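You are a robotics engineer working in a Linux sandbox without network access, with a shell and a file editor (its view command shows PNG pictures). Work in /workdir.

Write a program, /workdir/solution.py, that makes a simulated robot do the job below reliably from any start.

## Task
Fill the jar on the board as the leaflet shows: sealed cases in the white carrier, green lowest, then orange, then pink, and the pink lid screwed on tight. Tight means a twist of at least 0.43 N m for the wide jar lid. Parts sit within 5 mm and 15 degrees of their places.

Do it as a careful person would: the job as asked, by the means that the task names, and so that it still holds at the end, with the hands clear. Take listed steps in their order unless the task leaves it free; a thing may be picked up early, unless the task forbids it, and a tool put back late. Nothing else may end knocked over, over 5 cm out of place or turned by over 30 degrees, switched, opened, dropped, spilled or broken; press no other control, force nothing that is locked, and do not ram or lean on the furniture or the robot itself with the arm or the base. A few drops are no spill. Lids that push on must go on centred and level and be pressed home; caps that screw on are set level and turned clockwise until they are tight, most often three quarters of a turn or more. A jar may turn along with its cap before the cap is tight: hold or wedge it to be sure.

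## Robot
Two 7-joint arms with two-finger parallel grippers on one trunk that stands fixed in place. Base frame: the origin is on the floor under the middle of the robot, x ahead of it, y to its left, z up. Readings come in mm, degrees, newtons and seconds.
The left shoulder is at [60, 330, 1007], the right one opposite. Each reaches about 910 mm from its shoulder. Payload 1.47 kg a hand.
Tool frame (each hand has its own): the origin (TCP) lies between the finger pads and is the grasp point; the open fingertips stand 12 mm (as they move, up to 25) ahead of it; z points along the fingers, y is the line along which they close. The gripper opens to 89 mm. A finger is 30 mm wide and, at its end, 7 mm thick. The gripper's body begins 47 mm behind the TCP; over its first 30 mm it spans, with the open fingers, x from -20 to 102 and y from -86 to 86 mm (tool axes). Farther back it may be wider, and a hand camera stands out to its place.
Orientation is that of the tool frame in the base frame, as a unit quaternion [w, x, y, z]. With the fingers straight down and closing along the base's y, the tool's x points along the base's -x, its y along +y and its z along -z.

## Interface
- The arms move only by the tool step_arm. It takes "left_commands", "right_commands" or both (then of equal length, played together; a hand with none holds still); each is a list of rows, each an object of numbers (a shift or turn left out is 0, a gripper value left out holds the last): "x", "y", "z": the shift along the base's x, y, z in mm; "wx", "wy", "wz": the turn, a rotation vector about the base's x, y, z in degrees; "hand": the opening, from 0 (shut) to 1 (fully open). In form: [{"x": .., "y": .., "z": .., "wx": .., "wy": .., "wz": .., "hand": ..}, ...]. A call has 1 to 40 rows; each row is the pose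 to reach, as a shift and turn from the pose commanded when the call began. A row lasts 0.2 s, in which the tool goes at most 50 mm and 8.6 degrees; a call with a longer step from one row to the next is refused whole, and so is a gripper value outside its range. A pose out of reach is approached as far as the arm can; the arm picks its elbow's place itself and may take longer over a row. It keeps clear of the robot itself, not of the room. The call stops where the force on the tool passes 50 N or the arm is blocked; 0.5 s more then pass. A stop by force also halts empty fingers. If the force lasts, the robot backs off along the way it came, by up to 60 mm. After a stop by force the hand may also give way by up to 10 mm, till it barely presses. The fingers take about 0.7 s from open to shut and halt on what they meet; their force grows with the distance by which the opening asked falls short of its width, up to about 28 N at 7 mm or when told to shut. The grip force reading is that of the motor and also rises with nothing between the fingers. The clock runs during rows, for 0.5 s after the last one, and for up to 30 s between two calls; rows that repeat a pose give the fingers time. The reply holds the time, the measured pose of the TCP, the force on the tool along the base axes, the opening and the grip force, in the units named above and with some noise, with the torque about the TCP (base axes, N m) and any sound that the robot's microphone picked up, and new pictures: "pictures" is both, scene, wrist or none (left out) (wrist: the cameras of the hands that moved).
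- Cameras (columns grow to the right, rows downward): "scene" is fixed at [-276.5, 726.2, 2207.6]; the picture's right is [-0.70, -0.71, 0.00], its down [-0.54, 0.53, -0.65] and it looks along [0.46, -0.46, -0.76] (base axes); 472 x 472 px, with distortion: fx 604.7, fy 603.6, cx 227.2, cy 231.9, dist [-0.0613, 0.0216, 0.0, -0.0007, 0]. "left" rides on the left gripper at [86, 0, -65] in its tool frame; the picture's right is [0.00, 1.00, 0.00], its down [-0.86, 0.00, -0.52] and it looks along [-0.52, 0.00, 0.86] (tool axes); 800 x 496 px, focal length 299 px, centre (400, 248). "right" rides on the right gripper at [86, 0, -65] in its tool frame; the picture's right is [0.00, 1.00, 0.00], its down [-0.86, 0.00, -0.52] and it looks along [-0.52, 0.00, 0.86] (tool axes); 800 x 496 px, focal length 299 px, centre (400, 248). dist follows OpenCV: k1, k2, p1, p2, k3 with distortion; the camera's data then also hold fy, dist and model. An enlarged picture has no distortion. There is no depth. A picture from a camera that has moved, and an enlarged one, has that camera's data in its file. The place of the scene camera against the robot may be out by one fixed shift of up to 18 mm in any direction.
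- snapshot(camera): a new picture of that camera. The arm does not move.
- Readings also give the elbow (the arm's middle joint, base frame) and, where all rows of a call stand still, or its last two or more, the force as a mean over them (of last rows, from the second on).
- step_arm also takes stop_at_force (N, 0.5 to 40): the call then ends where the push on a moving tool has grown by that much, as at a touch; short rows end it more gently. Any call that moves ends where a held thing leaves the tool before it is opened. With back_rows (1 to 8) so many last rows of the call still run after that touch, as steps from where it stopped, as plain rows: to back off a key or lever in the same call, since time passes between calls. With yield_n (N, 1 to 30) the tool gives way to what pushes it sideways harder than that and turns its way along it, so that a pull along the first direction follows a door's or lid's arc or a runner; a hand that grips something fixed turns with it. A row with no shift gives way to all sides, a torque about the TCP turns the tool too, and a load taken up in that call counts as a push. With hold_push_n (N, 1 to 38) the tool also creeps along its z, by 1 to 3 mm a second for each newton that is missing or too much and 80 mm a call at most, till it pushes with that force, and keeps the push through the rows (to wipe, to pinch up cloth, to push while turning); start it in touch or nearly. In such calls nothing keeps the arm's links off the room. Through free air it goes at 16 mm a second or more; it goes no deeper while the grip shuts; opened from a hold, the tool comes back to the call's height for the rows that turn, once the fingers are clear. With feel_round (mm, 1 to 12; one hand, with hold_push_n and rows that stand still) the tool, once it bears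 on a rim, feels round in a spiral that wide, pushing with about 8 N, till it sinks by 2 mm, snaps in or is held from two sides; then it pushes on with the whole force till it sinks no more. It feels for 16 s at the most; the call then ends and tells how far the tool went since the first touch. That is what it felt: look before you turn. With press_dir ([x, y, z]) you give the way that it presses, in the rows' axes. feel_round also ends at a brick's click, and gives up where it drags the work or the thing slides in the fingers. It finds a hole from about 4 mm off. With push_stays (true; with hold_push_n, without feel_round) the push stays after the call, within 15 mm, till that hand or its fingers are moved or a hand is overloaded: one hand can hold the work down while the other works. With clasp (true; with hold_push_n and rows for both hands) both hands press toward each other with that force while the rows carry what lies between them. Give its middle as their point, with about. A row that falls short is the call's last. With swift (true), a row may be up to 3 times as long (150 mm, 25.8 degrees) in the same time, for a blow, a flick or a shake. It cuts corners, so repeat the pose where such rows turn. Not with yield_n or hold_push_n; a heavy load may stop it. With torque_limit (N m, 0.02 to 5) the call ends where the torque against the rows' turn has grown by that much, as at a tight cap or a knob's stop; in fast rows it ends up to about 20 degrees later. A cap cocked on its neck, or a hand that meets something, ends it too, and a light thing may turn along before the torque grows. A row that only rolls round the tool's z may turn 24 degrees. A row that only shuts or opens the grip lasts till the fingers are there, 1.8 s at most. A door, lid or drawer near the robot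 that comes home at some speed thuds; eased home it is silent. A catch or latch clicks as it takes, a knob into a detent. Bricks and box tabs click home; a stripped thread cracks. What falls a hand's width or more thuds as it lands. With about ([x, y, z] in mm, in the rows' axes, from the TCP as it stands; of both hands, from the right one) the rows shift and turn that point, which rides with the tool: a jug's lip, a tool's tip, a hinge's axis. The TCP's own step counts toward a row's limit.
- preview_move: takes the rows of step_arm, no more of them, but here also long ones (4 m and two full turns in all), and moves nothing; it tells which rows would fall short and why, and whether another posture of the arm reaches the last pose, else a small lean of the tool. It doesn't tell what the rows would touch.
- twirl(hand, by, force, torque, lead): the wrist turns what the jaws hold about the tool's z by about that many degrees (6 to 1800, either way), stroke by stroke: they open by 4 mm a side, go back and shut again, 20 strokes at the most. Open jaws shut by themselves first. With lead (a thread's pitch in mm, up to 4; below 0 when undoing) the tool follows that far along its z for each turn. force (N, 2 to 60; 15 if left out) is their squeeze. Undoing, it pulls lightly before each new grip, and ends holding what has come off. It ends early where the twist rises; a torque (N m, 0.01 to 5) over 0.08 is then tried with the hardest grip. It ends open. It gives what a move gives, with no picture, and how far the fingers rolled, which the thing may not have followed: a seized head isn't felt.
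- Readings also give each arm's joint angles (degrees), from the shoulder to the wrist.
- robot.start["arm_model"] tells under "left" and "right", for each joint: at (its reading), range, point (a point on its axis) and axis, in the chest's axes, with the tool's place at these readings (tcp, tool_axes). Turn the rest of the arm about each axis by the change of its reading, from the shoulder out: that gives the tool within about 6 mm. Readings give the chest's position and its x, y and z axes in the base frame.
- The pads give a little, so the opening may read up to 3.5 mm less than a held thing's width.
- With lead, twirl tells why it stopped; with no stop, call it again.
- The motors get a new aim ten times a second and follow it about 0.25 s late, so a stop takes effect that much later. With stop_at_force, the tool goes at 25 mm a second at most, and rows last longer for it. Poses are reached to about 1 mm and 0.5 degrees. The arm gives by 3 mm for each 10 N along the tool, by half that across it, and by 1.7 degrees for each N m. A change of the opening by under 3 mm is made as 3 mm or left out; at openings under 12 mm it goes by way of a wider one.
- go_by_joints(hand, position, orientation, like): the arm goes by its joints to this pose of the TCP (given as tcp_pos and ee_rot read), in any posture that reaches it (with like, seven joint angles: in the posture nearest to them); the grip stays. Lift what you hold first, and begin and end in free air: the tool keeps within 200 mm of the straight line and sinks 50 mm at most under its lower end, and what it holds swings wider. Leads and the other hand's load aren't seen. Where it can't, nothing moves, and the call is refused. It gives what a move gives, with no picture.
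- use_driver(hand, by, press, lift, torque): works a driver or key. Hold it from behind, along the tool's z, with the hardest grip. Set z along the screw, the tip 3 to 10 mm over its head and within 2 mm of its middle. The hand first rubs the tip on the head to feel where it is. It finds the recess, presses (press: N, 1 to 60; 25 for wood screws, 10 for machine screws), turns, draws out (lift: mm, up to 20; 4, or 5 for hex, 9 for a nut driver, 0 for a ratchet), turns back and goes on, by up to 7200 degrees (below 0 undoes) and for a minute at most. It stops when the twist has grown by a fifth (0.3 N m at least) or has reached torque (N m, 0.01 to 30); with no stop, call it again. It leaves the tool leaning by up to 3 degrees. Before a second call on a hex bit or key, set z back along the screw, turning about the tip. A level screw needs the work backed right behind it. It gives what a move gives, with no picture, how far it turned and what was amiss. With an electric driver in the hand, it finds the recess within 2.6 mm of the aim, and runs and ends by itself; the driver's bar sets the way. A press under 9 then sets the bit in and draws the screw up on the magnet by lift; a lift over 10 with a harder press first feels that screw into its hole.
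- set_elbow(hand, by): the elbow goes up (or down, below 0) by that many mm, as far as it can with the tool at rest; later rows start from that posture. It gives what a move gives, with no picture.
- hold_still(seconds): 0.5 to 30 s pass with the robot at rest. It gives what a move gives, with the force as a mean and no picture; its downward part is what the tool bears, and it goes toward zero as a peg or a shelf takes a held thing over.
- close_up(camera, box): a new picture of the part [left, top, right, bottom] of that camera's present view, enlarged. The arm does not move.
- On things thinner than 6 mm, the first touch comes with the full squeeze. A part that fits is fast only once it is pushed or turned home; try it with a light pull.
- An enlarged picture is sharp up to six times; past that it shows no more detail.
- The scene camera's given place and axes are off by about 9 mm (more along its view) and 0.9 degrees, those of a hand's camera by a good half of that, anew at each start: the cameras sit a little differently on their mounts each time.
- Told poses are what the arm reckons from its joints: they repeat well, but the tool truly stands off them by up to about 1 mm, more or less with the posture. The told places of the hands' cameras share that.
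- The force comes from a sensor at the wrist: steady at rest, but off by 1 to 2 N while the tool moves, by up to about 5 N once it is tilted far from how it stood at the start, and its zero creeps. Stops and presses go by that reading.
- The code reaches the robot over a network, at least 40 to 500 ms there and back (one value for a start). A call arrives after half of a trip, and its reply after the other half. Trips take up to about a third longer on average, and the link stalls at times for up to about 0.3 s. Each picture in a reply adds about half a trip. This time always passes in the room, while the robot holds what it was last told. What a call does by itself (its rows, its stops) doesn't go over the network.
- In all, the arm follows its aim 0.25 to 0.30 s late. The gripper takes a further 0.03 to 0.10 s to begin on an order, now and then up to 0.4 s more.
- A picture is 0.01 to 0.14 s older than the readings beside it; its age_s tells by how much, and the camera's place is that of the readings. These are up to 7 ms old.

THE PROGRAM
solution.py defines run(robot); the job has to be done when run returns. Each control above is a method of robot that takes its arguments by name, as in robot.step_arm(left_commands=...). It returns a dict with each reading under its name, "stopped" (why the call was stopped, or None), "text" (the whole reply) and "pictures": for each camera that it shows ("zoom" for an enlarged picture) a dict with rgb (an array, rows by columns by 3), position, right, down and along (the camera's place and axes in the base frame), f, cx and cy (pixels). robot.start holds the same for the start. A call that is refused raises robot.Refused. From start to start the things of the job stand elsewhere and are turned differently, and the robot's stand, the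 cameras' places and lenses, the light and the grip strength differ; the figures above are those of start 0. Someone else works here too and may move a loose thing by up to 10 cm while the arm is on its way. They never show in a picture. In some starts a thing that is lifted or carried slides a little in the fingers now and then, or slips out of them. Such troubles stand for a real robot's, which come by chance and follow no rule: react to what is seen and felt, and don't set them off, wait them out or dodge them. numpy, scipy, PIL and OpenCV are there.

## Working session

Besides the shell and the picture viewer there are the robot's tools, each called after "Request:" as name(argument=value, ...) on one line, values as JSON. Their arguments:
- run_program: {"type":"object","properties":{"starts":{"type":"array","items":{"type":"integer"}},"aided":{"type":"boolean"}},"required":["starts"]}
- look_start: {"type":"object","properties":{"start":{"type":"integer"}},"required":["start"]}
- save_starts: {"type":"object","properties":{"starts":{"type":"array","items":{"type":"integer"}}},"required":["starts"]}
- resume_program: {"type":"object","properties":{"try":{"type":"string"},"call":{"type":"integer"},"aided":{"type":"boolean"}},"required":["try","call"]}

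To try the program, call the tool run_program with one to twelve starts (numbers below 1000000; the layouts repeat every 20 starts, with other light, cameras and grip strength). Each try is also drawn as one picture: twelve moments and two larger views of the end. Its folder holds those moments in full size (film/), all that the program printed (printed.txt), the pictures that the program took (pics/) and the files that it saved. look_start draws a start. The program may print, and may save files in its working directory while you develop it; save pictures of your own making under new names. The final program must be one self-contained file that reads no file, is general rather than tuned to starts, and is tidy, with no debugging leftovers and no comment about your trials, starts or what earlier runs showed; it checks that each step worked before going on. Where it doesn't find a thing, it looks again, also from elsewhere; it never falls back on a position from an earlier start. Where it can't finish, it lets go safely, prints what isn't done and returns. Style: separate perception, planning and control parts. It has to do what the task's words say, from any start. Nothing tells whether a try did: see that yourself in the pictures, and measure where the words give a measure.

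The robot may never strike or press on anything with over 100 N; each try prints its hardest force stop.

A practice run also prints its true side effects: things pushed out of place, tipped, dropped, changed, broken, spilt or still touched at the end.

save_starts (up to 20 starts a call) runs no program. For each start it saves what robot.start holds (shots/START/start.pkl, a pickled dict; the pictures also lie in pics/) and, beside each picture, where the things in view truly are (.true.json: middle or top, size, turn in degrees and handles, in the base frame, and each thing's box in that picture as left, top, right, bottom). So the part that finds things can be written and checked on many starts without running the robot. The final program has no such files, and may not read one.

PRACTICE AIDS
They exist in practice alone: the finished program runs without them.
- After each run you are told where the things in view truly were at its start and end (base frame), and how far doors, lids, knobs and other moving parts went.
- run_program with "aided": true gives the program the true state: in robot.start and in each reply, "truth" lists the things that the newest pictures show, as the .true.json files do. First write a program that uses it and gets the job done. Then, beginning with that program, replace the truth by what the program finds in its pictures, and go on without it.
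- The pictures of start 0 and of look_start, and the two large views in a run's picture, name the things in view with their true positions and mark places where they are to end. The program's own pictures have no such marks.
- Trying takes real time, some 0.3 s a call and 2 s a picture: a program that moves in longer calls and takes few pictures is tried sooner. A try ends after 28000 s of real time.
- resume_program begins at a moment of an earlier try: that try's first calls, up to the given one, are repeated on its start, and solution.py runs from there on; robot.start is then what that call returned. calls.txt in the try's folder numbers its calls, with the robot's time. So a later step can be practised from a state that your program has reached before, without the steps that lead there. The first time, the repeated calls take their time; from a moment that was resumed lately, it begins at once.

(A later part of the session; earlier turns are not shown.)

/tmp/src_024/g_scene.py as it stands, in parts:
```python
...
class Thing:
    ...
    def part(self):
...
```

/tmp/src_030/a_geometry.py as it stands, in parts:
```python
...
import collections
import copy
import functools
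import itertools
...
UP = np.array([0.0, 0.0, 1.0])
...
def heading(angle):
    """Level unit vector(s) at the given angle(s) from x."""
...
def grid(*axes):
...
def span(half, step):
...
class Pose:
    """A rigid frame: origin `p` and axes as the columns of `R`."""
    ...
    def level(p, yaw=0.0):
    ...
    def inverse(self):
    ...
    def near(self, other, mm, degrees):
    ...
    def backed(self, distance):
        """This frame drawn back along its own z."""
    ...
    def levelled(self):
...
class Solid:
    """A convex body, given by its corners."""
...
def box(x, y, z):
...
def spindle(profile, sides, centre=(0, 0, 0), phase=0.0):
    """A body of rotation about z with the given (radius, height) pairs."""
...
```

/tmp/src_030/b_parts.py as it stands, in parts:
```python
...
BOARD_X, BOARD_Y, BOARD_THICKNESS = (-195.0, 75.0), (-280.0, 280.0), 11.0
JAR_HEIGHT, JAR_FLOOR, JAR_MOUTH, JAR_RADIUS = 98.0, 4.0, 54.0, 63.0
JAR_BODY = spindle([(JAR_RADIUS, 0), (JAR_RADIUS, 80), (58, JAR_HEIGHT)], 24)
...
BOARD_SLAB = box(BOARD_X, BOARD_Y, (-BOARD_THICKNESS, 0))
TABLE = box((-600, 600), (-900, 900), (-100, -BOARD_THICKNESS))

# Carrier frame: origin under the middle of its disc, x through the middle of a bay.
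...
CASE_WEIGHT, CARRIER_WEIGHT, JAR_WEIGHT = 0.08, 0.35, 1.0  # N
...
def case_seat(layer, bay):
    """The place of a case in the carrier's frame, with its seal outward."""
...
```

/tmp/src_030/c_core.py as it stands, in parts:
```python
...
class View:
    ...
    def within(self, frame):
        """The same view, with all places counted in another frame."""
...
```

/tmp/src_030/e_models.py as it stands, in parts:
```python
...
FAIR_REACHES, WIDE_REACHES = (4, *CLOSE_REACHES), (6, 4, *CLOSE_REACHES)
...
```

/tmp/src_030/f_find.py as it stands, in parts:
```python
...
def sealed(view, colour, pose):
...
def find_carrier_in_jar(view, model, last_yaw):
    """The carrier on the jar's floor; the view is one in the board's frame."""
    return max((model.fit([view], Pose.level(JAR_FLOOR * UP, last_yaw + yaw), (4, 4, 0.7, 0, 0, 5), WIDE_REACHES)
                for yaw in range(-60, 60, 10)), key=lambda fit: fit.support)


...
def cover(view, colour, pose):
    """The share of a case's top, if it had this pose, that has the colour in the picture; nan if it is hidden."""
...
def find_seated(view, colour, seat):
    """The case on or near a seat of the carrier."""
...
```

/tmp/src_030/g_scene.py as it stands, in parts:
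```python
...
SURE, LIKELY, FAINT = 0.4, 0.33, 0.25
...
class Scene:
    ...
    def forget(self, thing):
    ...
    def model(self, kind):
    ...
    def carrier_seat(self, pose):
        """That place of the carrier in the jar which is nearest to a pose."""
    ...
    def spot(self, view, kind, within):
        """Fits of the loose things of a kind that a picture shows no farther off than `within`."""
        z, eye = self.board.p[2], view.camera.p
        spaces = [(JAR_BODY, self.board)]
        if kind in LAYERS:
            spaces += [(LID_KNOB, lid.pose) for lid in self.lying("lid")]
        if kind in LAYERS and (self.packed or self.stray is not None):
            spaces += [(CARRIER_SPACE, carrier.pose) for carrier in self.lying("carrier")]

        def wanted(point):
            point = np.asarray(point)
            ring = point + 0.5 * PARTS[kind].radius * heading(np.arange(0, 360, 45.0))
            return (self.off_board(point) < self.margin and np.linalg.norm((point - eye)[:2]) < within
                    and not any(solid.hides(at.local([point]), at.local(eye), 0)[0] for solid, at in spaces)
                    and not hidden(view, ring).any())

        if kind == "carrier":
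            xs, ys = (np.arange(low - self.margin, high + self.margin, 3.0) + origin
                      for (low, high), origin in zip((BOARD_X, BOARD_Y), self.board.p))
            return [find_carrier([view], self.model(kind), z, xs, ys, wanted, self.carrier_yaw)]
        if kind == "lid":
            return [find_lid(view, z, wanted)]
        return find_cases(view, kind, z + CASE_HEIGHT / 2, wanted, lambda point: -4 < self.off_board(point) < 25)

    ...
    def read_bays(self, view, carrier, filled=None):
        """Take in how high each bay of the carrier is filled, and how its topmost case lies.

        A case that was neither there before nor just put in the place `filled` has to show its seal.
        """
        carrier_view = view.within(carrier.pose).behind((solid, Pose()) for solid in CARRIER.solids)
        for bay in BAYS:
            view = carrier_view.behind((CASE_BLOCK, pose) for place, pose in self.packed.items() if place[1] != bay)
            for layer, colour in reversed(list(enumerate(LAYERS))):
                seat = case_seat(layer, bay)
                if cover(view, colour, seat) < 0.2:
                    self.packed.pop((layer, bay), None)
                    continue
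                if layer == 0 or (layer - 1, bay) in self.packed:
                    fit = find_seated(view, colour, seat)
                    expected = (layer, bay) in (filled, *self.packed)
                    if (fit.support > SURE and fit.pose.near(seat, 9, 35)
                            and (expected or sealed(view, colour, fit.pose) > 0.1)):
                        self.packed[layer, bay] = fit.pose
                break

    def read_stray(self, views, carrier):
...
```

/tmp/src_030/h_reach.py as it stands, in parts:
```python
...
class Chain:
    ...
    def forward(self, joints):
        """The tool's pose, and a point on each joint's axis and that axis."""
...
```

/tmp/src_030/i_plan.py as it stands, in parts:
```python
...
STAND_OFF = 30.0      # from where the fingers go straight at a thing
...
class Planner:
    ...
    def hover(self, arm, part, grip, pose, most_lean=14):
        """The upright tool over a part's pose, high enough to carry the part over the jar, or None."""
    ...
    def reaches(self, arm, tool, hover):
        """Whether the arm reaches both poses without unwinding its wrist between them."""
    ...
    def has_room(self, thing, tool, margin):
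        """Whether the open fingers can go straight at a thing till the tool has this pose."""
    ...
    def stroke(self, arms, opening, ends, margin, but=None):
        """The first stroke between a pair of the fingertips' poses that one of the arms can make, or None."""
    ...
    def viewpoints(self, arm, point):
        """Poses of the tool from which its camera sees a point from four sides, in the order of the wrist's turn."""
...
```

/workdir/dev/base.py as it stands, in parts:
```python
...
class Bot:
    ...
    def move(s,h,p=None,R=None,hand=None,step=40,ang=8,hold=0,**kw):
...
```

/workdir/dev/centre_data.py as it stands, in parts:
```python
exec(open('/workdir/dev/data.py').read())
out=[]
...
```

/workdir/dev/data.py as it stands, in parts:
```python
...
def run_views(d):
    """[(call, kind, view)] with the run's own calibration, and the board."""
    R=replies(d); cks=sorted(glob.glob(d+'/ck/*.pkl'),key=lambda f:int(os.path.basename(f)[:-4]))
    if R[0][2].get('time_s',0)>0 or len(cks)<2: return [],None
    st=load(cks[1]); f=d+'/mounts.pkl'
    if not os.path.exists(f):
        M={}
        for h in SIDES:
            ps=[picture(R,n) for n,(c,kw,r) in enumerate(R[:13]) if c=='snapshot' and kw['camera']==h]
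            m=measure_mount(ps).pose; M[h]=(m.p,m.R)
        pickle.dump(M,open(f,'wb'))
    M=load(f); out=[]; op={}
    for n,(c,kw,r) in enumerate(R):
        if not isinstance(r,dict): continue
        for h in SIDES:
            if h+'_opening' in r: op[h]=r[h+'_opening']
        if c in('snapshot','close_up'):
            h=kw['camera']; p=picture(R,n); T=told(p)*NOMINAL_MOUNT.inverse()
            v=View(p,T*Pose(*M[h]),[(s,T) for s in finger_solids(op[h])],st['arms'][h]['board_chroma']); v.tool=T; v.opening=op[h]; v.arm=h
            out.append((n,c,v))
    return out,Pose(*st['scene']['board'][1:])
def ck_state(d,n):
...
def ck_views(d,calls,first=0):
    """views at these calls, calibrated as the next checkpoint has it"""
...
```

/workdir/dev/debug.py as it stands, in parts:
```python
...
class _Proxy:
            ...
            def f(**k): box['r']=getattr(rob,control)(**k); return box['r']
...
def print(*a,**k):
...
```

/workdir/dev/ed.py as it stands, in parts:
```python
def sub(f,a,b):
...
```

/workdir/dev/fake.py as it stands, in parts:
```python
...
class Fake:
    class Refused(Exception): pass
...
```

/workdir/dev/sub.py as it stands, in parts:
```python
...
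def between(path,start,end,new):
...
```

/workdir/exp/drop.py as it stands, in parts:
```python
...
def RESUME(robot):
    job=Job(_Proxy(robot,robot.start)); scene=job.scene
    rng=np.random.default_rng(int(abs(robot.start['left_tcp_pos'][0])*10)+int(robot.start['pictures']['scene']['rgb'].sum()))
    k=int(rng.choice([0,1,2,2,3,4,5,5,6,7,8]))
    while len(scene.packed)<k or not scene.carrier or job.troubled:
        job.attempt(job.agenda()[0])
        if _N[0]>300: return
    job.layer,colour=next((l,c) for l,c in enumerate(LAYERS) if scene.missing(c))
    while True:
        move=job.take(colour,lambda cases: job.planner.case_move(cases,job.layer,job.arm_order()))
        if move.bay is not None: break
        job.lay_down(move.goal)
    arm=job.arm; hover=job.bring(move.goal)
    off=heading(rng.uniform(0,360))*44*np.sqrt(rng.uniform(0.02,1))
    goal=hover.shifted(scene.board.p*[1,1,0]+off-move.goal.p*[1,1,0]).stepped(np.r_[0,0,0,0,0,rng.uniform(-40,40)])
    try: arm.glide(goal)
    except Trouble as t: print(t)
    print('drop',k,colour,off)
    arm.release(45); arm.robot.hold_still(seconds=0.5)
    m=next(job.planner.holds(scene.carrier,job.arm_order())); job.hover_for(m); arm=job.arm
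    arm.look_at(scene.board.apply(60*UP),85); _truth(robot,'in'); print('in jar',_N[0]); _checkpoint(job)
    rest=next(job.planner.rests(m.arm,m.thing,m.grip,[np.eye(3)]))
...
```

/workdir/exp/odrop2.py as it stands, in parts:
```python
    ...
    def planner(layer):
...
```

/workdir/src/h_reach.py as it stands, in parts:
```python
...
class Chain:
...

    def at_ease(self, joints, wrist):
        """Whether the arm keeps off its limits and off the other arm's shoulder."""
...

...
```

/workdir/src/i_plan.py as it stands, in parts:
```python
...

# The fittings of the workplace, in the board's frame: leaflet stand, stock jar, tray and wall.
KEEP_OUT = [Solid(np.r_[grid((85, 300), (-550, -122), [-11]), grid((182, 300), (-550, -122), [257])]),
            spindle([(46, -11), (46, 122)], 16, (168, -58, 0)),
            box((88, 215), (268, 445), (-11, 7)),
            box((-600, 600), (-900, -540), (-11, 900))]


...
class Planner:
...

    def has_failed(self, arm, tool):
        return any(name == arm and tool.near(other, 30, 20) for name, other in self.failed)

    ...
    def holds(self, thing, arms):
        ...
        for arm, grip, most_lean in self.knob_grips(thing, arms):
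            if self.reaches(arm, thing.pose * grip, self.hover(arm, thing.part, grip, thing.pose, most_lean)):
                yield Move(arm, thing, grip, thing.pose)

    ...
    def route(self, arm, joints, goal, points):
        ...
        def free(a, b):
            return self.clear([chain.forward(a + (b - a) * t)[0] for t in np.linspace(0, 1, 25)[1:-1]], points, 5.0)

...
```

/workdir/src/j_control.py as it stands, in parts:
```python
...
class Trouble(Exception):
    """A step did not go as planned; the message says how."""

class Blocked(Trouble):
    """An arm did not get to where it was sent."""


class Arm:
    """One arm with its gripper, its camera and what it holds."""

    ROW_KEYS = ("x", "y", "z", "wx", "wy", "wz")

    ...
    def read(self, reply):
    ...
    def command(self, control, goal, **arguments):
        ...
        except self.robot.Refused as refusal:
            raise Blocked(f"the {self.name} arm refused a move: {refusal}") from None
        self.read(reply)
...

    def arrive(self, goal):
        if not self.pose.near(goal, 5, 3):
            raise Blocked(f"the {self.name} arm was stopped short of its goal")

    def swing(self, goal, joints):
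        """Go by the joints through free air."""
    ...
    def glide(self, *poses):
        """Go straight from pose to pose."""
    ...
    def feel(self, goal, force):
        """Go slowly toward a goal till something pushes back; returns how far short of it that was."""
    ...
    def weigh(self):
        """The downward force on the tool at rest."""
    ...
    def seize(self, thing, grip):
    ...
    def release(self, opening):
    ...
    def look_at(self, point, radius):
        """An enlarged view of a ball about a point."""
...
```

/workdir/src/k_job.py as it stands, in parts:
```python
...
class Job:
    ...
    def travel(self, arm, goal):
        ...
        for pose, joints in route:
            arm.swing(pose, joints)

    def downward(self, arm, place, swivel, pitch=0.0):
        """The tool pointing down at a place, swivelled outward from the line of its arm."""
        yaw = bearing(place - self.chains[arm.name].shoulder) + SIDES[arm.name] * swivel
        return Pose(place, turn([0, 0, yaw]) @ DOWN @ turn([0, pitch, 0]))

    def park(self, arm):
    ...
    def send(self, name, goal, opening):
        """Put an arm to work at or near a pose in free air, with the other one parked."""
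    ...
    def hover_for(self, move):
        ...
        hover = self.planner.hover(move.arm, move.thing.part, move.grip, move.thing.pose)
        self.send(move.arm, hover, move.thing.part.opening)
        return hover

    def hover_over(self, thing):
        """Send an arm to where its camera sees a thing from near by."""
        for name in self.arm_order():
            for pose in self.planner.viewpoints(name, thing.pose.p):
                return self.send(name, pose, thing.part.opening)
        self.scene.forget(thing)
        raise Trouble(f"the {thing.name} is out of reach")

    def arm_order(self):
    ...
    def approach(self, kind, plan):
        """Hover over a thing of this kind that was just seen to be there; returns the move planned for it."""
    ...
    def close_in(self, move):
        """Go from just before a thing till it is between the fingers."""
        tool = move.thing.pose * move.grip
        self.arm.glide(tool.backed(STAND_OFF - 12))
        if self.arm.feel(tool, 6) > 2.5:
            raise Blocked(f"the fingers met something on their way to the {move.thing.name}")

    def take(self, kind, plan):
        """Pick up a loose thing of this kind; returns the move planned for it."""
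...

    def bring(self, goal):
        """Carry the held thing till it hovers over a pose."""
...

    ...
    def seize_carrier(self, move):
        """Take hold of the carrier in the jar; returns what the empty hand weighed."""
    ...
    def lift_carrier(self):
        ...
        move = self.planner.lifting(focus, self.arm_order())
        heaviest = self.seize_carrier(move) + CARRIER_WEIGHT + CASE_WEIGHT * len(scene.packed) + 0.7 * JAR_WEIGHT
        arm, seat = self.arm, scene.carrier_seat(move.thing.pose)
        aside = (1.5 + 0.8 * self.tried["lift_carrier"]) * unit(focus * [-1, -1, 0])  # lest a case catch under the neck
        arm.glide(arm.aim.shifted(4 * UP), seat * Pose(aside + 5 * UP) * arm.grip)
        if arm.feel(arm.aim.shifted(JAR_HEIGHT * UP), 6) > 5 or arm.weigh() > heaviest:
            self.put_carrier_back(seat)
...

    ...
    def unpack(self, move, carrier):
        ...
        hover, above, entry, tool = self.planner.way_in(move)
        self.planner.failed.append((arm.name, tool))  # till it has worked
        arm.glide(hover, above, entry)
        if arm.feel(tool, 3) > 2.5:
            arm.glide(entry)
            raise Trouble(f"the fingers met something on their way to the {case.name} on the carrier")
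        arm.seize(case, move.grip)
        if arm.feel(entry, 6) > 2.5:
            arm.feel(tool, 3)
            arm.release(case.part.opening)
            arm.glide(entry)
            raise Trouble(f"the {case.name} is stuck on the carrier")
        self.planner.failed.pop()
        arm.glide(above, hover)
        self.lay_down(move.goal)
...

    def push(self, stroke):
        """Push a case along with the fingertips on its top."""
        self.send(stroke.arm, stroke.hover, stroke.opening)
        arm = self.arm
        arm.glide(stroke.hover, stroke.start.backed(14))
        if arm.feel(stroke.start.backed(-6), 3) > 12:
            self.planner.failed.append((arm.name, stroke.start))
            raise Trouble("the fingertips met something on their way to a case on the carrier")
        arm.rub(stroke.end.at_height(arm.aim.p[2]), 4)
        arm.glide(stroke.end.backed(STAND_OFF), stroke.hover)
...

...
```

```bash
cd /workdir; cat > /tmp/t.py <<'E'
exec(open('/workdir/dev/data.py').read())
rng=np.random.default_rng(0); P=[]
for d in sorted(glob.glob('/workdir/runs/02[47]_start*')+glob.glob('/workdir/runs/030_start*')):
    cks=sorted(int(os.path.basename(f)[:-4]) for f in glob.glob(d+'/ck/*.pkl'))
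    s,_,_=ck_state(d,cks[-1])
    if len(s.packed)<9 or not s.carrier: continue
    pk={k:getattr(v,'pose',v) for k,v in s.packed.items()}
    if any(not isinstance(v,Pose) for v in pk.values()): continue
    off=np.array([(v.p-case_seat(*k).p)[:2] for k,v in pk.items()])
    c=s.carrier_seat(s.carrier.pose).inverse()*s.carrier.pose
    now=np.array([((c*v).p-case_seat(*k).p)[:2] for k,v in pk.items()])
    G=grid(span(3,.1),span(3,.1),[0])[:,:2]; w=np.linalg.norm(off[None]+G[:,None],axis=2).max(1); best=G[np.argmin(w)]
    def p(o,sg): 
        n=rng.normal(0,sg,(4000,1,2))+rng.normal(0,0.4,(4000,9,2)); return (np.linalg.norm(o+n,axis=2).max(1)>5).mean()
    P.append([p(off,0),p(now,1.1),p(off,1.2),p(off+best,1.2),p(off+best,0.8)])
    print(d[-12:],'rel %.1f now %.1f minimax %.1f'%(np.linalg.norm(off,axis=1).max(),np.linalg.norm(now,axis=1).max(),w.min()),best,np.array(P[-1]))
print(np.mean(P,0))
E
python3 /tmp/t.py
```

```text
027_start621 rel 2.8 now 3.0 minimax 2.2 [ 0.4 -0.5] [0.   0.12 0.09 0.07 0.01]
027_start622 rel 3.1 now 3.4 minimax 2.0 [0.9 0.7] [0.   0.1  0.1  0.05 0.  ]
027_start625 rel 3.3 now 2.9 minimax 2.5 [ 0.6 -0.6] [0.   0.09 0.14 0.09 0.01]
030_start660 rel 2.8 now 2.5 minimax 2.2 [-0.6 -0.5] [0.   0.03 0.08 0.04 0.  ]
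030_start661 rel 2.3 now 2.4 minimax 1.6 [ 0.9 -0.3] [0.   0.03 0.03 0.02 0.  ]
030_start662 rel 3.5 now 2.8 minimax 2.8 [ 0.4 -0.6] [0.   0.1  0.17 0.12 0.02]
030_start663 rel 1.4 now 2.0 minimax 1.1 [ 0.1 -0.4] [0.   0.01 0.01 0.01 0.  ]
030_start665 rel 2.3 now 2.1 minimax 1.7 [-0.5 -0.7] [0.   0.02 0.04 0.03 0.  ]
030_start666 rel 2.8 now 4.3 minimax 2.2 [0.5 0.5] [0.   0.32 0.08 0.05 0.  ]
030_start667 rel 2.4 now 2.5 minimax 2.2 [-0.3  0. ] [0.   0.04 0.07 0.05 0.  ]
030_start668 rel 3.0 now 2.7 minimax 2.7 [0.7 0.3] [0.   0.07 0.13 0.1  0.01]
030_start669 rel 2.6 now 3.4 minimax 2.2 [0.3 0.4] [0.   0.14 0.07 0.04 0.  ]
030_start670 rel 1.8 now 2.5 minimax 1.7 [0.  0.1] [0.   0.04 0.02 0.02 0.  ]
030_start671 rel 2.7 now 2.5 minimax 1.6 [-1.1 -0.2] [0.   0.03 0.05 0.02 0.  ]
[0.   0.08 0.08 0.05 0.  ]
```

```bash
cd /workdir; cat > /tmp/e.py <<'E'
exec(open('/workdir/dev/ed.py').read())
ko='''# The fittings of the workplace, in the board's frame: leaflet stand, stock jar, tray and wall.
KEEP_OUT = [Solid(np.r_[grid((85, 300), (-550, -122), [-11]), grid((182, 300), (-550, -122), [257])]),
            spindle([(46, -11), (46, 122)], 16, (168, -58, 0)),
            box((88, 215), (268, 445), (-11, 7)),
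            box((-600, 600), (-900, -540), (-11, 900))]
'''
sub('i_plan.py','\n'+ko,'')
sub('b_parts.py','''TABLE = box((-600, 600), (-900, 900), (-100, -BOARD_THICKNESS))
''','''TABLE = box((-600, 600), (-900, 900), (-100, -BOARD_THICKNESS))
'''+ko.replace("The fittings of the workplace, in the board's frame:","The fittings of the workplace:").replace('KEEP_OUT','FITTINGS').replace('(-11, 7)','(-11, 12)'))
sub('i_plan.py','KEEP_OUT','FITTINGS')
sub('g_scene.py','spaces = [(JAR_BODY, self.board)]','spaces = [(solid, self.board) for solid in [JAR_BODY] + FITTINGS]')
sub('g_scene.py','''                seat = case_seat(layer, bay)
                if cover(view, colour, seat) < 0.2:
                    self.packed.pop((layer, bay), None)
                    continue
                if layer == 0 or (layer - 1, bay) in self.packed:
                    fit = find_seated(view, colour, seat)
                    expected = (layer, bay) in (filled, *self.packed)
                    if (fit.support > SURE and fit.pose.near(seat, 9, 35)
                            and (expected or sealed(view, colour, fit.pose) > 0.1)):
                        self.packed[layer, bay] = fit.pose
                break
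''','''                seat, expected = case_seat(layer, bay), (layer, bay) in (filled, *self.packed)
                bare = cover(view, colour, seat) < 0.2  # or paled by glare
                if (expected or not bare) and (layer == 0 or (layer - 1, bay) in self.packed):
                    fit = find_seated(view, colour, seat)
                    if (fit.support > SURE and fit.pose.near(seat, 9, 35)
                            and (expected or sealed(view, colour, fit.pose) > 0.1)):
                        self.packed[layer, bay] = fit.pose
                        break
                if not bare:
                    break
                self.packed.pop((layer, bay), None)
''')
sub('f_find.py','''    return max((model.fit([view], Pose.level(JAR_FLOOR * UP, last_yaw + yaw), (4, 4, 0.7, 0, 0, 5), WIDE_REACHES)
                for yaw in range(-60, 60, 10)), key=lambda fit: fit.support)
''','''    starts = [Pose.level(JAR_FLOOR * UP, last_yaw + yaw) for yaw in range(-60, 60, 10)]
    starts += [Pose.level(JAR_FLOOR * UP + 4 * heading(side), last_yaw) for side in range(0, 360, 45)]
    return max((model.fit([view], start, (4, 4, 0.7, 0, 0, 5), WIDE_REACHES) for start in starts),
               key=lambda fit: fit.support)
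''')
sub('k_job.py','''        for name in self.arm_order():
            for pose in self.planner.viewpoints(name, thing.pose.p):
                return self.send(name, pose, thing.part.opening)
        self.scene.forget(thing)
''','''        self.scene.forget(thing)  # till it is seen again
        for name in self.arm_order():
            for pose in self.planner.viewpoints(name, thing.pose.p):
                return self.send(name, pose, thing.part.opening)
''')
sub('k_job.py','''        self.send(move.arm, hover, move.thing.part.opening)
        return hover
''','''        with self.planner.trying(move.arm, move.thing.pose * move.grip):
            self.send(move.arm, hover, move.thing.part.opening)
        return hover
''')
sub('i_plan.py','''    def has_failed(self, arm, tool):
''','''    @contextlib.contextmanager
    def trying(self, arm, tool):
        """Unless what is done within ends well, this pose of the tool is shunned from now on."""
        self.failed.append((arm, tool))
        yield
        self.failed.pop()

    def has_failed(self, arm, tool):
''')
sub('i_plan.py','''            if self.reaches(arm, thing.pose * grip, self.hover(arm, thing.part, grip, thing.pose, most_lean)):
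                yield''','''            tool, hover = thing.pose * grip, self.hover(arm, thing.part, grip, thing.pose, most_lean)
            if self.reaches(arm, tool, hover) and not self.has_failed(arm, tool):
                yield''')
sub('k_job.py','''        self.planner.failed.append((arm.name, tool))  # till it has worked
        arm.glide(hover, above, entry)
        if arm.feel(tool, 3) > 2.5:
            arm.glide(entry)
            raise Trouble(f"the fingers met something on their way to the {case.name} on the carrier")
        arm.seize(case, move.grip)
        if arm.feel(entry, 6) > 2.5:
            arm.feel(tool, 3)
            arm.release(case.part.opening)
            arm.glide(entry)
            raise Trouble(f"the {case.name} is stuck on the carrier")
        self.planner.failed.pop()
''','''        with self.planner.trying(arm.name, tool):
            arm.glide(hover, above, entry)
            if arm.feel(tool, 3) > 2.5:
                arm.glide(entry)
                raise Trouble(f"the fingers met something on their way to the {case.name} on the carrier")
            arm.seize(case, move.grip)
            if arm.feel(entry, 6) > 2.5:
                arm.feel(tool, 3)
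                arm.release(case.part.opening)
                arm.glide(entry)
                raise Trouble(f"the {case.name} is stuck on the carrier")
''')
sub('k_job.py','''        self.send(stroke.arm, stroke.hover, stroke.opening)
        arm = self.arm
        arm.glide(stroke.hover, stroke.start.backed(14))
        if arm.feel(stroke.start.backed(-6), 3) > 12:
            self.planner.failed.append((arm.name, stroke.start))
            raise Trouble("the fingertips met something on their way to a case on the carrier")
''','''        arm = self.arms[stroke.arm]
        with self.planner.trying(arm.name, stroke.start):
            self.send(arm.name, stroke.hover, stroke.opening)
            arm.glide(stroke.hover, stroke.start.backed(14))
            if arm.feel(stroke.start.backed(-6), 3) > 12:
                raise Trouble("the fingertips met something on their way to a case on the carrier")
''')
sub('k_job.py','''        self.arm.glide(tool.backed(STAND_OFF - 12))
        if self.arm.feel(tool, 6) > 2.5:
            raise Blocked(f"the fingers met something on their way to the {move.thing.name}")
''','''        with self.planner.trying(move.arm, tool):
            self.arm.glide(tool.backed(STAND_OFF - 12))
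            if self.arm.feel(tool, 6) > 2.5:
                raise Trouble(f"the fingers met something on their way to the {move.thing.name}")
''')
sub('k_job.py','''        heaviest = self.seize_carrier(move) + CARRIER_WEIGHT + CASE_WEIGHT * len(scene.packed) + 0.7 * JAR_WEIGHT
''','''        heaviest = self.seize_carrier(move) + CARRIER_WEIGHT + CASE_WEIGHT * len(scene.packed) + 0.75 * JAR_WEIGHT
''')
sub('k_job.py','> 5 or arm.weigh() > heaviest:','> 5 or scene.stray is not None and arm.weigh() > heaviest:')
sub('k_job.py','''            arm.swing(pose, joints)

''','''            try:
                arm.swing(pose, joints)
            except Refused:
                for waypoint in self.chains[arm.name].between(arm.joints, joints, 6) + [pose]:
                    arm.glide(waypoint)

''')
sub('h_reach.py','''    def at_ease(''','''    def between(self, start, end, steps):
        """The tool's poses between the steps of a straight way from one set of joint angles to another."""
        return [self.forward(joints)[0] for joints in np.linspace(start, end, steps + 1)[1:-1]]

    def at_ease(''')
sub('i_plan.py','[chain.forward(a + (b - a) * t)[0] for t in np.linspace(0, 1, 25)[1:-1]]','chain.between(a, b, 24)')
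sub('j_control.py','''class Arm:''','''class Refused(Blocked):
    """An arm did not even set out."""


class Arm:''')
sub('j_control.py','raise Blocked(f"the {self.name} arm refused','raise Refused(f"the {self.name} arm refused')
sub('a_geometry.py','import copy\n','import contextlib\nimport copy\n')
E
python3 /tmp/e.py; head -30 src/a_geometry.py; grep -n "except Blocked" -B16 -A6 src/k_job.py
```

```text
"""Fill the jar as the leaflet shows: carrier in, green, orange and pink cases, lid on tight.

Lengths are in mm, angles in degrees, and places in the robot's base frame unless said otherwise.
The file has five parts: geometry, perception, planning, control and the job itself.
"""
import collections
import contextlib
import copy
import functools
import itertools
import re
from dataclasses import dataclass, field, replace

import cv2
import numpy as np
from scipy import ndimage
from scipy.spatial import ConvexHull
from scipy.spatial.transform import Rotation

# =====================================================================================
# Geometry
# =====================================================================================

UP = np.array([0.0, 0.0, 1.0])


def unit(v):
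    v = np.asarray(v, float)
    return v / (np.linalg.norm(v, axis=-1, keepdims=True) + 1e-12)

239-        arm, thing, way = self.arm, move.thing, [hover]
240-        try:
241-            for _ in range(3):
242-                arm.glide(*way, (thing.pose * move.grip).backed(STAND_OFF))
243-                view = arm.look_at(thing.middle, thing.part.radius + 8)
244-                fit = self.scene.model(kind).fit([view], thing.pose, (3, 3, 3, 6, 6, 5))
245-                if fit.support < SURE:
246-                    raise Trouble(f"the {thing.name} is no longer where it was seen")
247-                believed, thing.pose, way = thing.pose, fit.pose.levelled() if fit.pose.tilt < 3.5 else fit.pose, []
248-                if (not self.planner.has_room(thing, thing.pose * move.grip, 0.5)
249-                        or move.bay is not None and sealed(view, kind, thing.pose) < 0.05):
250-                    raise Trouble(f"the {thing.name} lies otherwise than it seemed")
251-                if thing.pose.near(believed, 3.5, 6):
252-                    break
253-            self.close_in(move)
254-            arm.seize(thing, move.grip)
255:        except Blocked:
256-            self.planner.failed.append((arm.name, thing.pose * move.grip))
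257-            raise
258-        finally:
259-            self.scene.forget(thing)
260-        arm.glide(arm.aim.backed(STAND_OFF), hover)
261-        return move
```

```bash
cd /workdir; cat > /tmp/e.py <<'E'
exec(open('/workdir/dev/ed.py').read())
s=open('/workdir/src/k_job.py').read()
a=s.index('    def take(self, kind, plan):'); b=s.index('    def bring(self, goal):')
s=s[:a]+'''    def home_in(self, move):
        """Go from the hover to just before a loose thing, and see there how it lies."""
        arm, thing = self.arm, move.thing
        for _ in range(3):
            with self.planner.trying(arm.name, thing.pose * move.grip):
                arm.glide((thing.pose * move.grip).backed(STAND_OFF))
                view = arm.look_at(thing.middle, thing.part.radius + 8)
                fit = self.scene.model(thing.kind).fit([view], thing.pose, (3, 3, 3, 6, 6, 5))
                if fit.support < SURE:
                    break
                believed, thing.pose = thing.pose, fit.pose.levelled() if fit.pose.tilt < 3.5 else fit.pose
                if (not self.planner.has_room(thing, thing.pose * move.grip, 0.5)
                        or move.bay is not None and sealed(view, thing.kind, thing.pose) < 0.05):
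                    raise Trouble(f"the {thing.name} lies otherwise than it seemed")
            if thing.pose.near(believed, 3.5, 6):
                return
        raise Trouble(f"the {thing.name} is no longer where it was seen")

    def take(self, kind, plan):
        """Pick up a loose thing of this kind; returns the move planned for it."""
        move, hover = self.approach(kind, plan)
        self.scene.forget(move.thing)
        if not self.arm.aim.near(hover, 10, 5):
            self.arm.glide(hover)
        self.home_in(move)
        self.close_in(move)
        self.arm.seize(move.thing, move.grip)
        self.arm.glide(self.arm.aim.backed(STAND_OFF), hover)
        return move

'''+s[b:]
open('/workdir/src/k_job.py','w').write(s)
sub('j_control.py','''class Blocked(Trouble):
    """An arm did not get to where it was sent."""


class Refused(Blocked):
    """An arm did not even set out."""
''','''class Refused(Trouble):
    """The robot would not make a move, and stayed where it was."""
''')
sub('j_control.py','raise Blocked(f"the {self.name} arm was','raise Trouble(f"the {self.name} arm was')
sub('i_plan.py','''        """Unless what is done within ends well, this pose of the tool is shunned from now on."""
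        self.failed.append((arm, tool))
        yield
        self.failed.pop()
''','''        """If what is done within fails, this pose of the tool is shunned from then on."""
        try:
            yield
        except Exception:
            self.failed.append((arm, tool))
            raise
''')
sub('/workdir/exp/stress.py','except Blocked','except Trouble')
E
python3 /tmp/e.py; grep -n Blocked src/*.py exp/stress.py dev/debug.py; cat > /tmp/t.py <<'E'
exec(open('/workdir/dev/data.py').read())
d='/workdir/runs/030_start661'
s,arms,_=ck_state(d,219)
V,_=ck_views(d,[219]); s0,_,_=ck_state(d,200); s.board=s0.board
t=time.time(); f=find_carrier_in_jar(V[0].within(s.board),s.model('carrier'),s.carrier_yaw-s.board.yaw); print(f.support,f.pose.p,f.pose.yaw,time.time()-t)
d='/workdir/runs/030_start664'
V,_=ck_views(d,[153]); s,_,_=ck_state(d,136); s1,_,_=ck_state(d,153)
s.read_bays(V[0],s1.carrier,(1,2)); print(sorted(s.packed))
V,s=ck_views(d,[170]); s.margin=150
print([(round(f.support,2),f.pose.p) for f in s.spot(V[0],'pink',np.inf)])
E
python3 /tmp/t.py; ls dev exp
```

```text
0.47491165958911935 [ 6.54 -2.78  4.23] -61.92960798315341 1.8780465126037598
[(0, 0), (0, 1), (0, 2), (1, 0), (1, 1), (1, 2)]
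[(0.84, array([ 374.63, -250.39,  760.1 ])), (0.74, array([307.24, 190.24, 766.39]))]
dev:
ba.pkl
ba.py
base.py
centre_data.py
data.py
debug.py
drops.py
ed.py
fake.py
kin.py
learn_fingers.py
lib.py
logs.py
mont.py
odrops.py
plantest.py
rect.py
redrop.py
see.py
strays.pkl
strays.py
straytest.py
sub.py

exp:
drop.py
drop1.py
drop2.py
drop3.py
drop4.py
odrop.py
odrop2.py
res.py
settle.py
stress.py
tw1.py
tw2.py
tw3.py
tw4.py
```

```bash
cd /workdir; grep -E "fit_jar|CARRIER|find_board|measure_mount|find_carrier_in|fit \['carrier|=====" runs/030_start661/log.txt | grep -v pack_case | sed -E 's/ +/ /g' | cut -c1-110 | head -60; grep -E "^\[ ?(1[0-9]|2[0-9]|3[0-9]) .* (l|r) (go_b|step)" runs/030_start661/log.txt | sed -E 's/ +/ /g' | cut -c1-60
```

```text
[ 0 0.0] ===== survey
[ 3 3.4] measure_mount sup 0.94 [-1.8 -0.6 3.5] yaw 0.3 tilt 0.4
[ 4 3.4] measure_mount sup 0.90 [-3.2 -2.2 7.1] yaw -0.0 tilt 0.3
[ 4 3.4] find_board sup 0.33 [588.7 -40.1 759. ] yaw -0.4 tilt 0.0
[ 7 11.6] measure_mount sup 0.93 [-1.6 -0.6 3.5] yaw 0.3 tilt 0.4
[ 11 17.6] measure_mount sup 0.87 [-3.2 -2.3 7.1] yaw 0.0 tilt 0.3
[ 12 17.6] fit_jar sup 0.24 [588.6 -41. 758.9] yaw -0.4 tilt 0.0
[ 12 17.6] fit_jar sup 0.33 [588.5 -40.8 759.1] yaw -0.1 tilt 0.0
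[ 12 17.6] ===== place_carrier
[ 15 38.4] fit ['carrier'] sup 0.64 [454.2 -39.6 760. ] yaw -179.4 tilt 0.4 moved [ 1.6 -0.8 0.9 -0.1 0.3 0.5]
[ 17 45.7] fit ['carrier'] sup 0.65 [454.6 -39.6 760.4] yaw -179.4 tilt 0.3 moved [ 0.2 -0.1 1.3 -0.1 0.2 -0. 
[ 23 57.9] fit_jar sup 0.34 [587.2 -40.5 759.1] yaw 0.0 tilt 0.0
[ 29 73.5] find_carrier_in_jar sup 0.66 [ 0.9 -0.9 4.2] yaw -60.2 tilt 0.0
[ 29 73.5] fit_jar sup 0.43 [585.6 -39.6 759.5] yaw 0.4 tilt 0.0
[ 29 73.5] CARRIER [ 2.9 1.3 -0.2] yaw -0.6 tilt 0.0 off
[ 42 103.0] fit ['carrier'] sup 0.69 [587.2 -41.9 763.6] yaw -60.2 tilt 0.0 moved [-0.9 -0.4 0.3 -0. 0. -0. ]
[ 47 111.7] fit ['carrier'] sup 0.68 [587.1 -43.1 763.8] yaw -60.2 tilt 0.0 moved [-0.2 -1.2 0.2 -0. 0. -0.1]
[ 59 130.1] fit ['carrier'] sup 0.70 [586.9 -43.1 763.9] yaw -60.1 tilt 0.0 moved [-0.1 -0.1 0.1 -0. -0. 0.2]
[ 64 138.3] fit ['carrier'] sup 0.67 [587. -43.2 764.1] yaw -60.1 tilt 0.0 moved [ 0.1 -0.1 0.2 -0. 0. -0.1]
[ 93 192.9] fit ['carrier'] sup 0.67 [588.9 -43.4 764.9] yaw -60.8 tilt 0.0 moved [ 2. -0.2 0.8 0. 0. -0.6]
[ 98 200.9] fit ['carrier'] sup 0.68 [589.1 -43.4 765.3] yaw -60.7 tilt 0.0 moved [ 0.1 0.1 0.4 -0. -0. 0. ]
[110 222.4] fit ['carrier'] sup 0.62 [589.1 -42.8 765.3] yaw -61.1 tilt 0.0 moved [ 0.1 0.5 0. 0. -0. -0.4]
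[115 230.6] fit ['carrier'] sup 0.59 [589.8 -41.9 765.7] yaw -61.4 tilt 0.0 moved [ 0.6 1. 0.4 0. 0. -0.3]
[127 252.9] fit ['carrier'] sup 0.77 [590. -43.1 765.8] yaw -61.4 tilt 0.0 moved [ 0.3 -1.2 0.1 -0. -0. 0.1]
[132 261.0] fit ['carrier'] sup 0.70 [590. -42.8 765.7] yaw -61.4 tilt 0.0 moved [ 0. 0.2 -0.1 -0. -0. -0. ]
[144 284.3] fit ['carrier'] sup 0.46 [591.1 -42.3 765.7] yaw -61.3 tilt 0.0 moved [ 1.1 0.5 -0. 0. -0. 0.1]
[149 292.3] fit ['carrier'] sup 0.53 [591. -42.3 765.7] yaw -61.4 tilt 0.0 moved [-0.1 -0.1 0. 0. -0. -0.1]
[161 310.6] fit ['carrier'] sup 0.57 [590. -42. 765.8] yaw -61.5 tilt 0.0 moved [-1. 0.3 0.1 0. 0. -0.1]
[166 318.7] fit ['carrier'] sup 0.57 [590.2 -41.9 765.9] yaw -61.3 tilt 0.0 moved [0.2 0.1 0. 0. 0. 0.2]
[178 337.1] fit ['carrier'] sup 0.75 [590.4 -42.7 766. ] yaw -61.3 tilt 0.0 moved [ 0.2 -0.8 0.1 -0. -0. 0.1]
[183 345.2] fit ['carrier'] sup 0.69 [590.4 -42.6 765.7] yaw -61.3 tilt 0.0 moved [ 0. 0.2 -0.3 -0. -0. 0. ]
[211 392.9] fit ['carrier'] sup 0.71 [590.1 -42.2 765.7] yaw -61.3 tilt 0.0 moved [-0.3 0.4 0.1 -0. 0. -0. ]
[216 400.9] fit ['carrier'] sup 0.67 [590.4 -42.2 765.8] yaw -61.3 tilt 0.0 moved [ 0.3 -0. 0.1 -0. -0. -0. ]
[219 408.8] find_carrier_in_jar sup 0.27 [-0.5 0.4 4.1] yaw -29.8 tilt 0.0
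[219 408.8] fit_jar sup 0.24 [585.8 -39.9 759.8] yaw 0.4 tilt 0.0
[219 408.8] ===== survey
[224 417.5] measure_mount sup 0.88 [-1.8 -0.6 3.5] yaw 0.3 tilt 0.4
[225 417.5] measure_mount sup 0.80 [-3. -2.3 7. ] yaw 0.0 tilt 0.4
[225 417.5] find_board sup 0.37 [589.3 -39.7 759.2] yaw -0.0 tilt 0.0
[233 431.4] fit_jar sup 0.22 [588.5 -39.9 760.5] yaw 0.2 tilt 0.0
[233 431.4] fit_jar sup 0.29 [589. -40.1 760.8] yaw -0.4 tilt 0.0
[233 431.4] ===== place_carrier
[249 478.9] ===== recover
[252 486.8] find_carrier_in_jar sup 0.55 [-0.4 -1.5 3.9] yaw -60.5 tilt 0.0
[252 486.8] fit_jar sup 0.41 [586.2 -39.8 759.9] yaw -0.4 tilt 0.0
[252 486.8] CARRIER [2.7 1.2 0.8] yaw -0.5 tilt 0.0 off
[252 486.8] ===== centre_carrier
[253 486.8] fit ['carrier'] sup 0.63 [588.6 -41.6 764.7] yaw -60.9 tilt 0.0 moved [ 0. -0.1 -0.1 -0. -0. 0. ]
[264 503.8] find_carrier_in_jar sup 0.52 [ 0.6 -0.4 4.1] yaw -59.3 tilt 0.0
[264 503.8] fit_jar sup 0.40 [586.2 -39.9 759.6] yaw -0.3 tilt 0.0
[264 503.8] CARRIER [0.5 0.4 0.4] yaw 0.6 tilt 0.0 
[264 503.8] ===== close_jar
[275 526.4] fit_jar sup 0.46 [585.7 -39.5 759.5] yaw 0.3 tilt 0.0
[283 578.0] ===== leave
[ 10 17.6] r go_b [ 538.1 -169.6 1008.1] err [ 0.4 0.2 -0.9 
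[ 13 37.0] r go_b [453.2 -38.7 972.2] err [ 0.6 0.1 0.1 -0.2
[ 14 38.4] r step [453.1 -38.7 972.2] err [ 0.5 0.1 0.1 -0. 
[ 16 45.7] r step [454.3 -39.8 885.5] err [-0.2 -0.3 -0.6 -0
[ 18 47.2] r step [454.3 -39.7 875.5] err [-0.3 -0.1 0.1 -0.
[ 19 48.8] r step touch [454.6 -39.3 857.3] err [-0. 0.3 -0.
[ 20 50.2] r step [454.6 -39.3 857.5] err [-0. 0.3 0.1 -0. 0
[ 21 52.2] r step [453.8 -39.2 972.5] err [-0.7 0.3 0.4 -0. 
[ 22 57.9] r go_b [588.5 -41.2 971.7] err [ 0. -0.4 -0.4 -0.
[ 24 59.9] r step [586.9 -40.6 959. ] err [-0.4 -0.1 0.2 0. 
[ 25 65.2] r step touch [587.4 -40.6 861.4] err [ 0.1 -0.1 3
[ 26 66.4] r step [587.3 -40.6 861.3] err [-0.1 0. -0.1 0. 0
[ 27 68.0] r step [587.2 -40.5 923.7] err [-0.2 0.1 -0.4 0. 
[ 28 73.5] r go_b [587.6 -40.3 972.4] err [ 0.4 0.2 0.3 0. 0
[ 30 82.7] r go_b [536.9 88.9 924.4] err [ 0.1 0.3 -0.1 -0.1
[ 31 83.9] r step [536.8 89. 924.4] err [-0. 0.4 -0.1 -0.1 -
[ 34 92.5] r go_b [536.3 87.2 924.2] err [ 0.6 -0.2 -0.3 0.1
[ 35 94.3] r step [536. 87.7 822.7] err [ 0.3 0.3 0.6 0.1 0.
[ 37 95.8] r step [535.5 86.6 810.3] err [ 0.3 -0.4 0.6 0.1 
[ 38 97.4] r step touch [535.5 86.6 791.5] err [ 0.3 -0.4 -0
[ 39 98.6] r step [535.5 86.6 791.9] err [ 0.3 -0.4 0.2 0.1 
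```

```bash
cd /workdir; cat build.sh; wc -l src/*.py dev/debug.py; ./build.sh; python3 -c "import ast;ast.parse(open('solution.py').read());print('ok')"; python3 -m pyflakes solution.py 2>&1 | head
```

```text
#!/bin/bash
# usage: build.sh [final | extra.py]
cd /workdir
python3 - "$@" <<'P'
import sys,glob
s='\n\n\n'.join(open(f).read().strip('\n') for f in sorted(glob.glob('src/*.py')))+'\n'
if sys.argv[1:]!=['final']:
    s+=open('dev/debug.py').read()
    for f in sys.argv[1:]: s+='\n'+open(f).read()
open('solution.py','w').write(s); compile(s,'solution.py','exec'); print(len(s.splitlines()),'lines')
P
   163 src/a_geometry.py
   104 src/b_parts.py
   186 src/c_core.py
    35 src/d_calib.py
    95 src/e_models.py
   325 src/f_find.py
   204 src/g_scene.py
    68 src/h_reach.py
   371 src/i_plan.py
   144 src/j_control.py
   579 src/k_job.py
   167 dev/debug.py
  2441 total
2461 lines
ok
python3.13: No module named pyflakes
```

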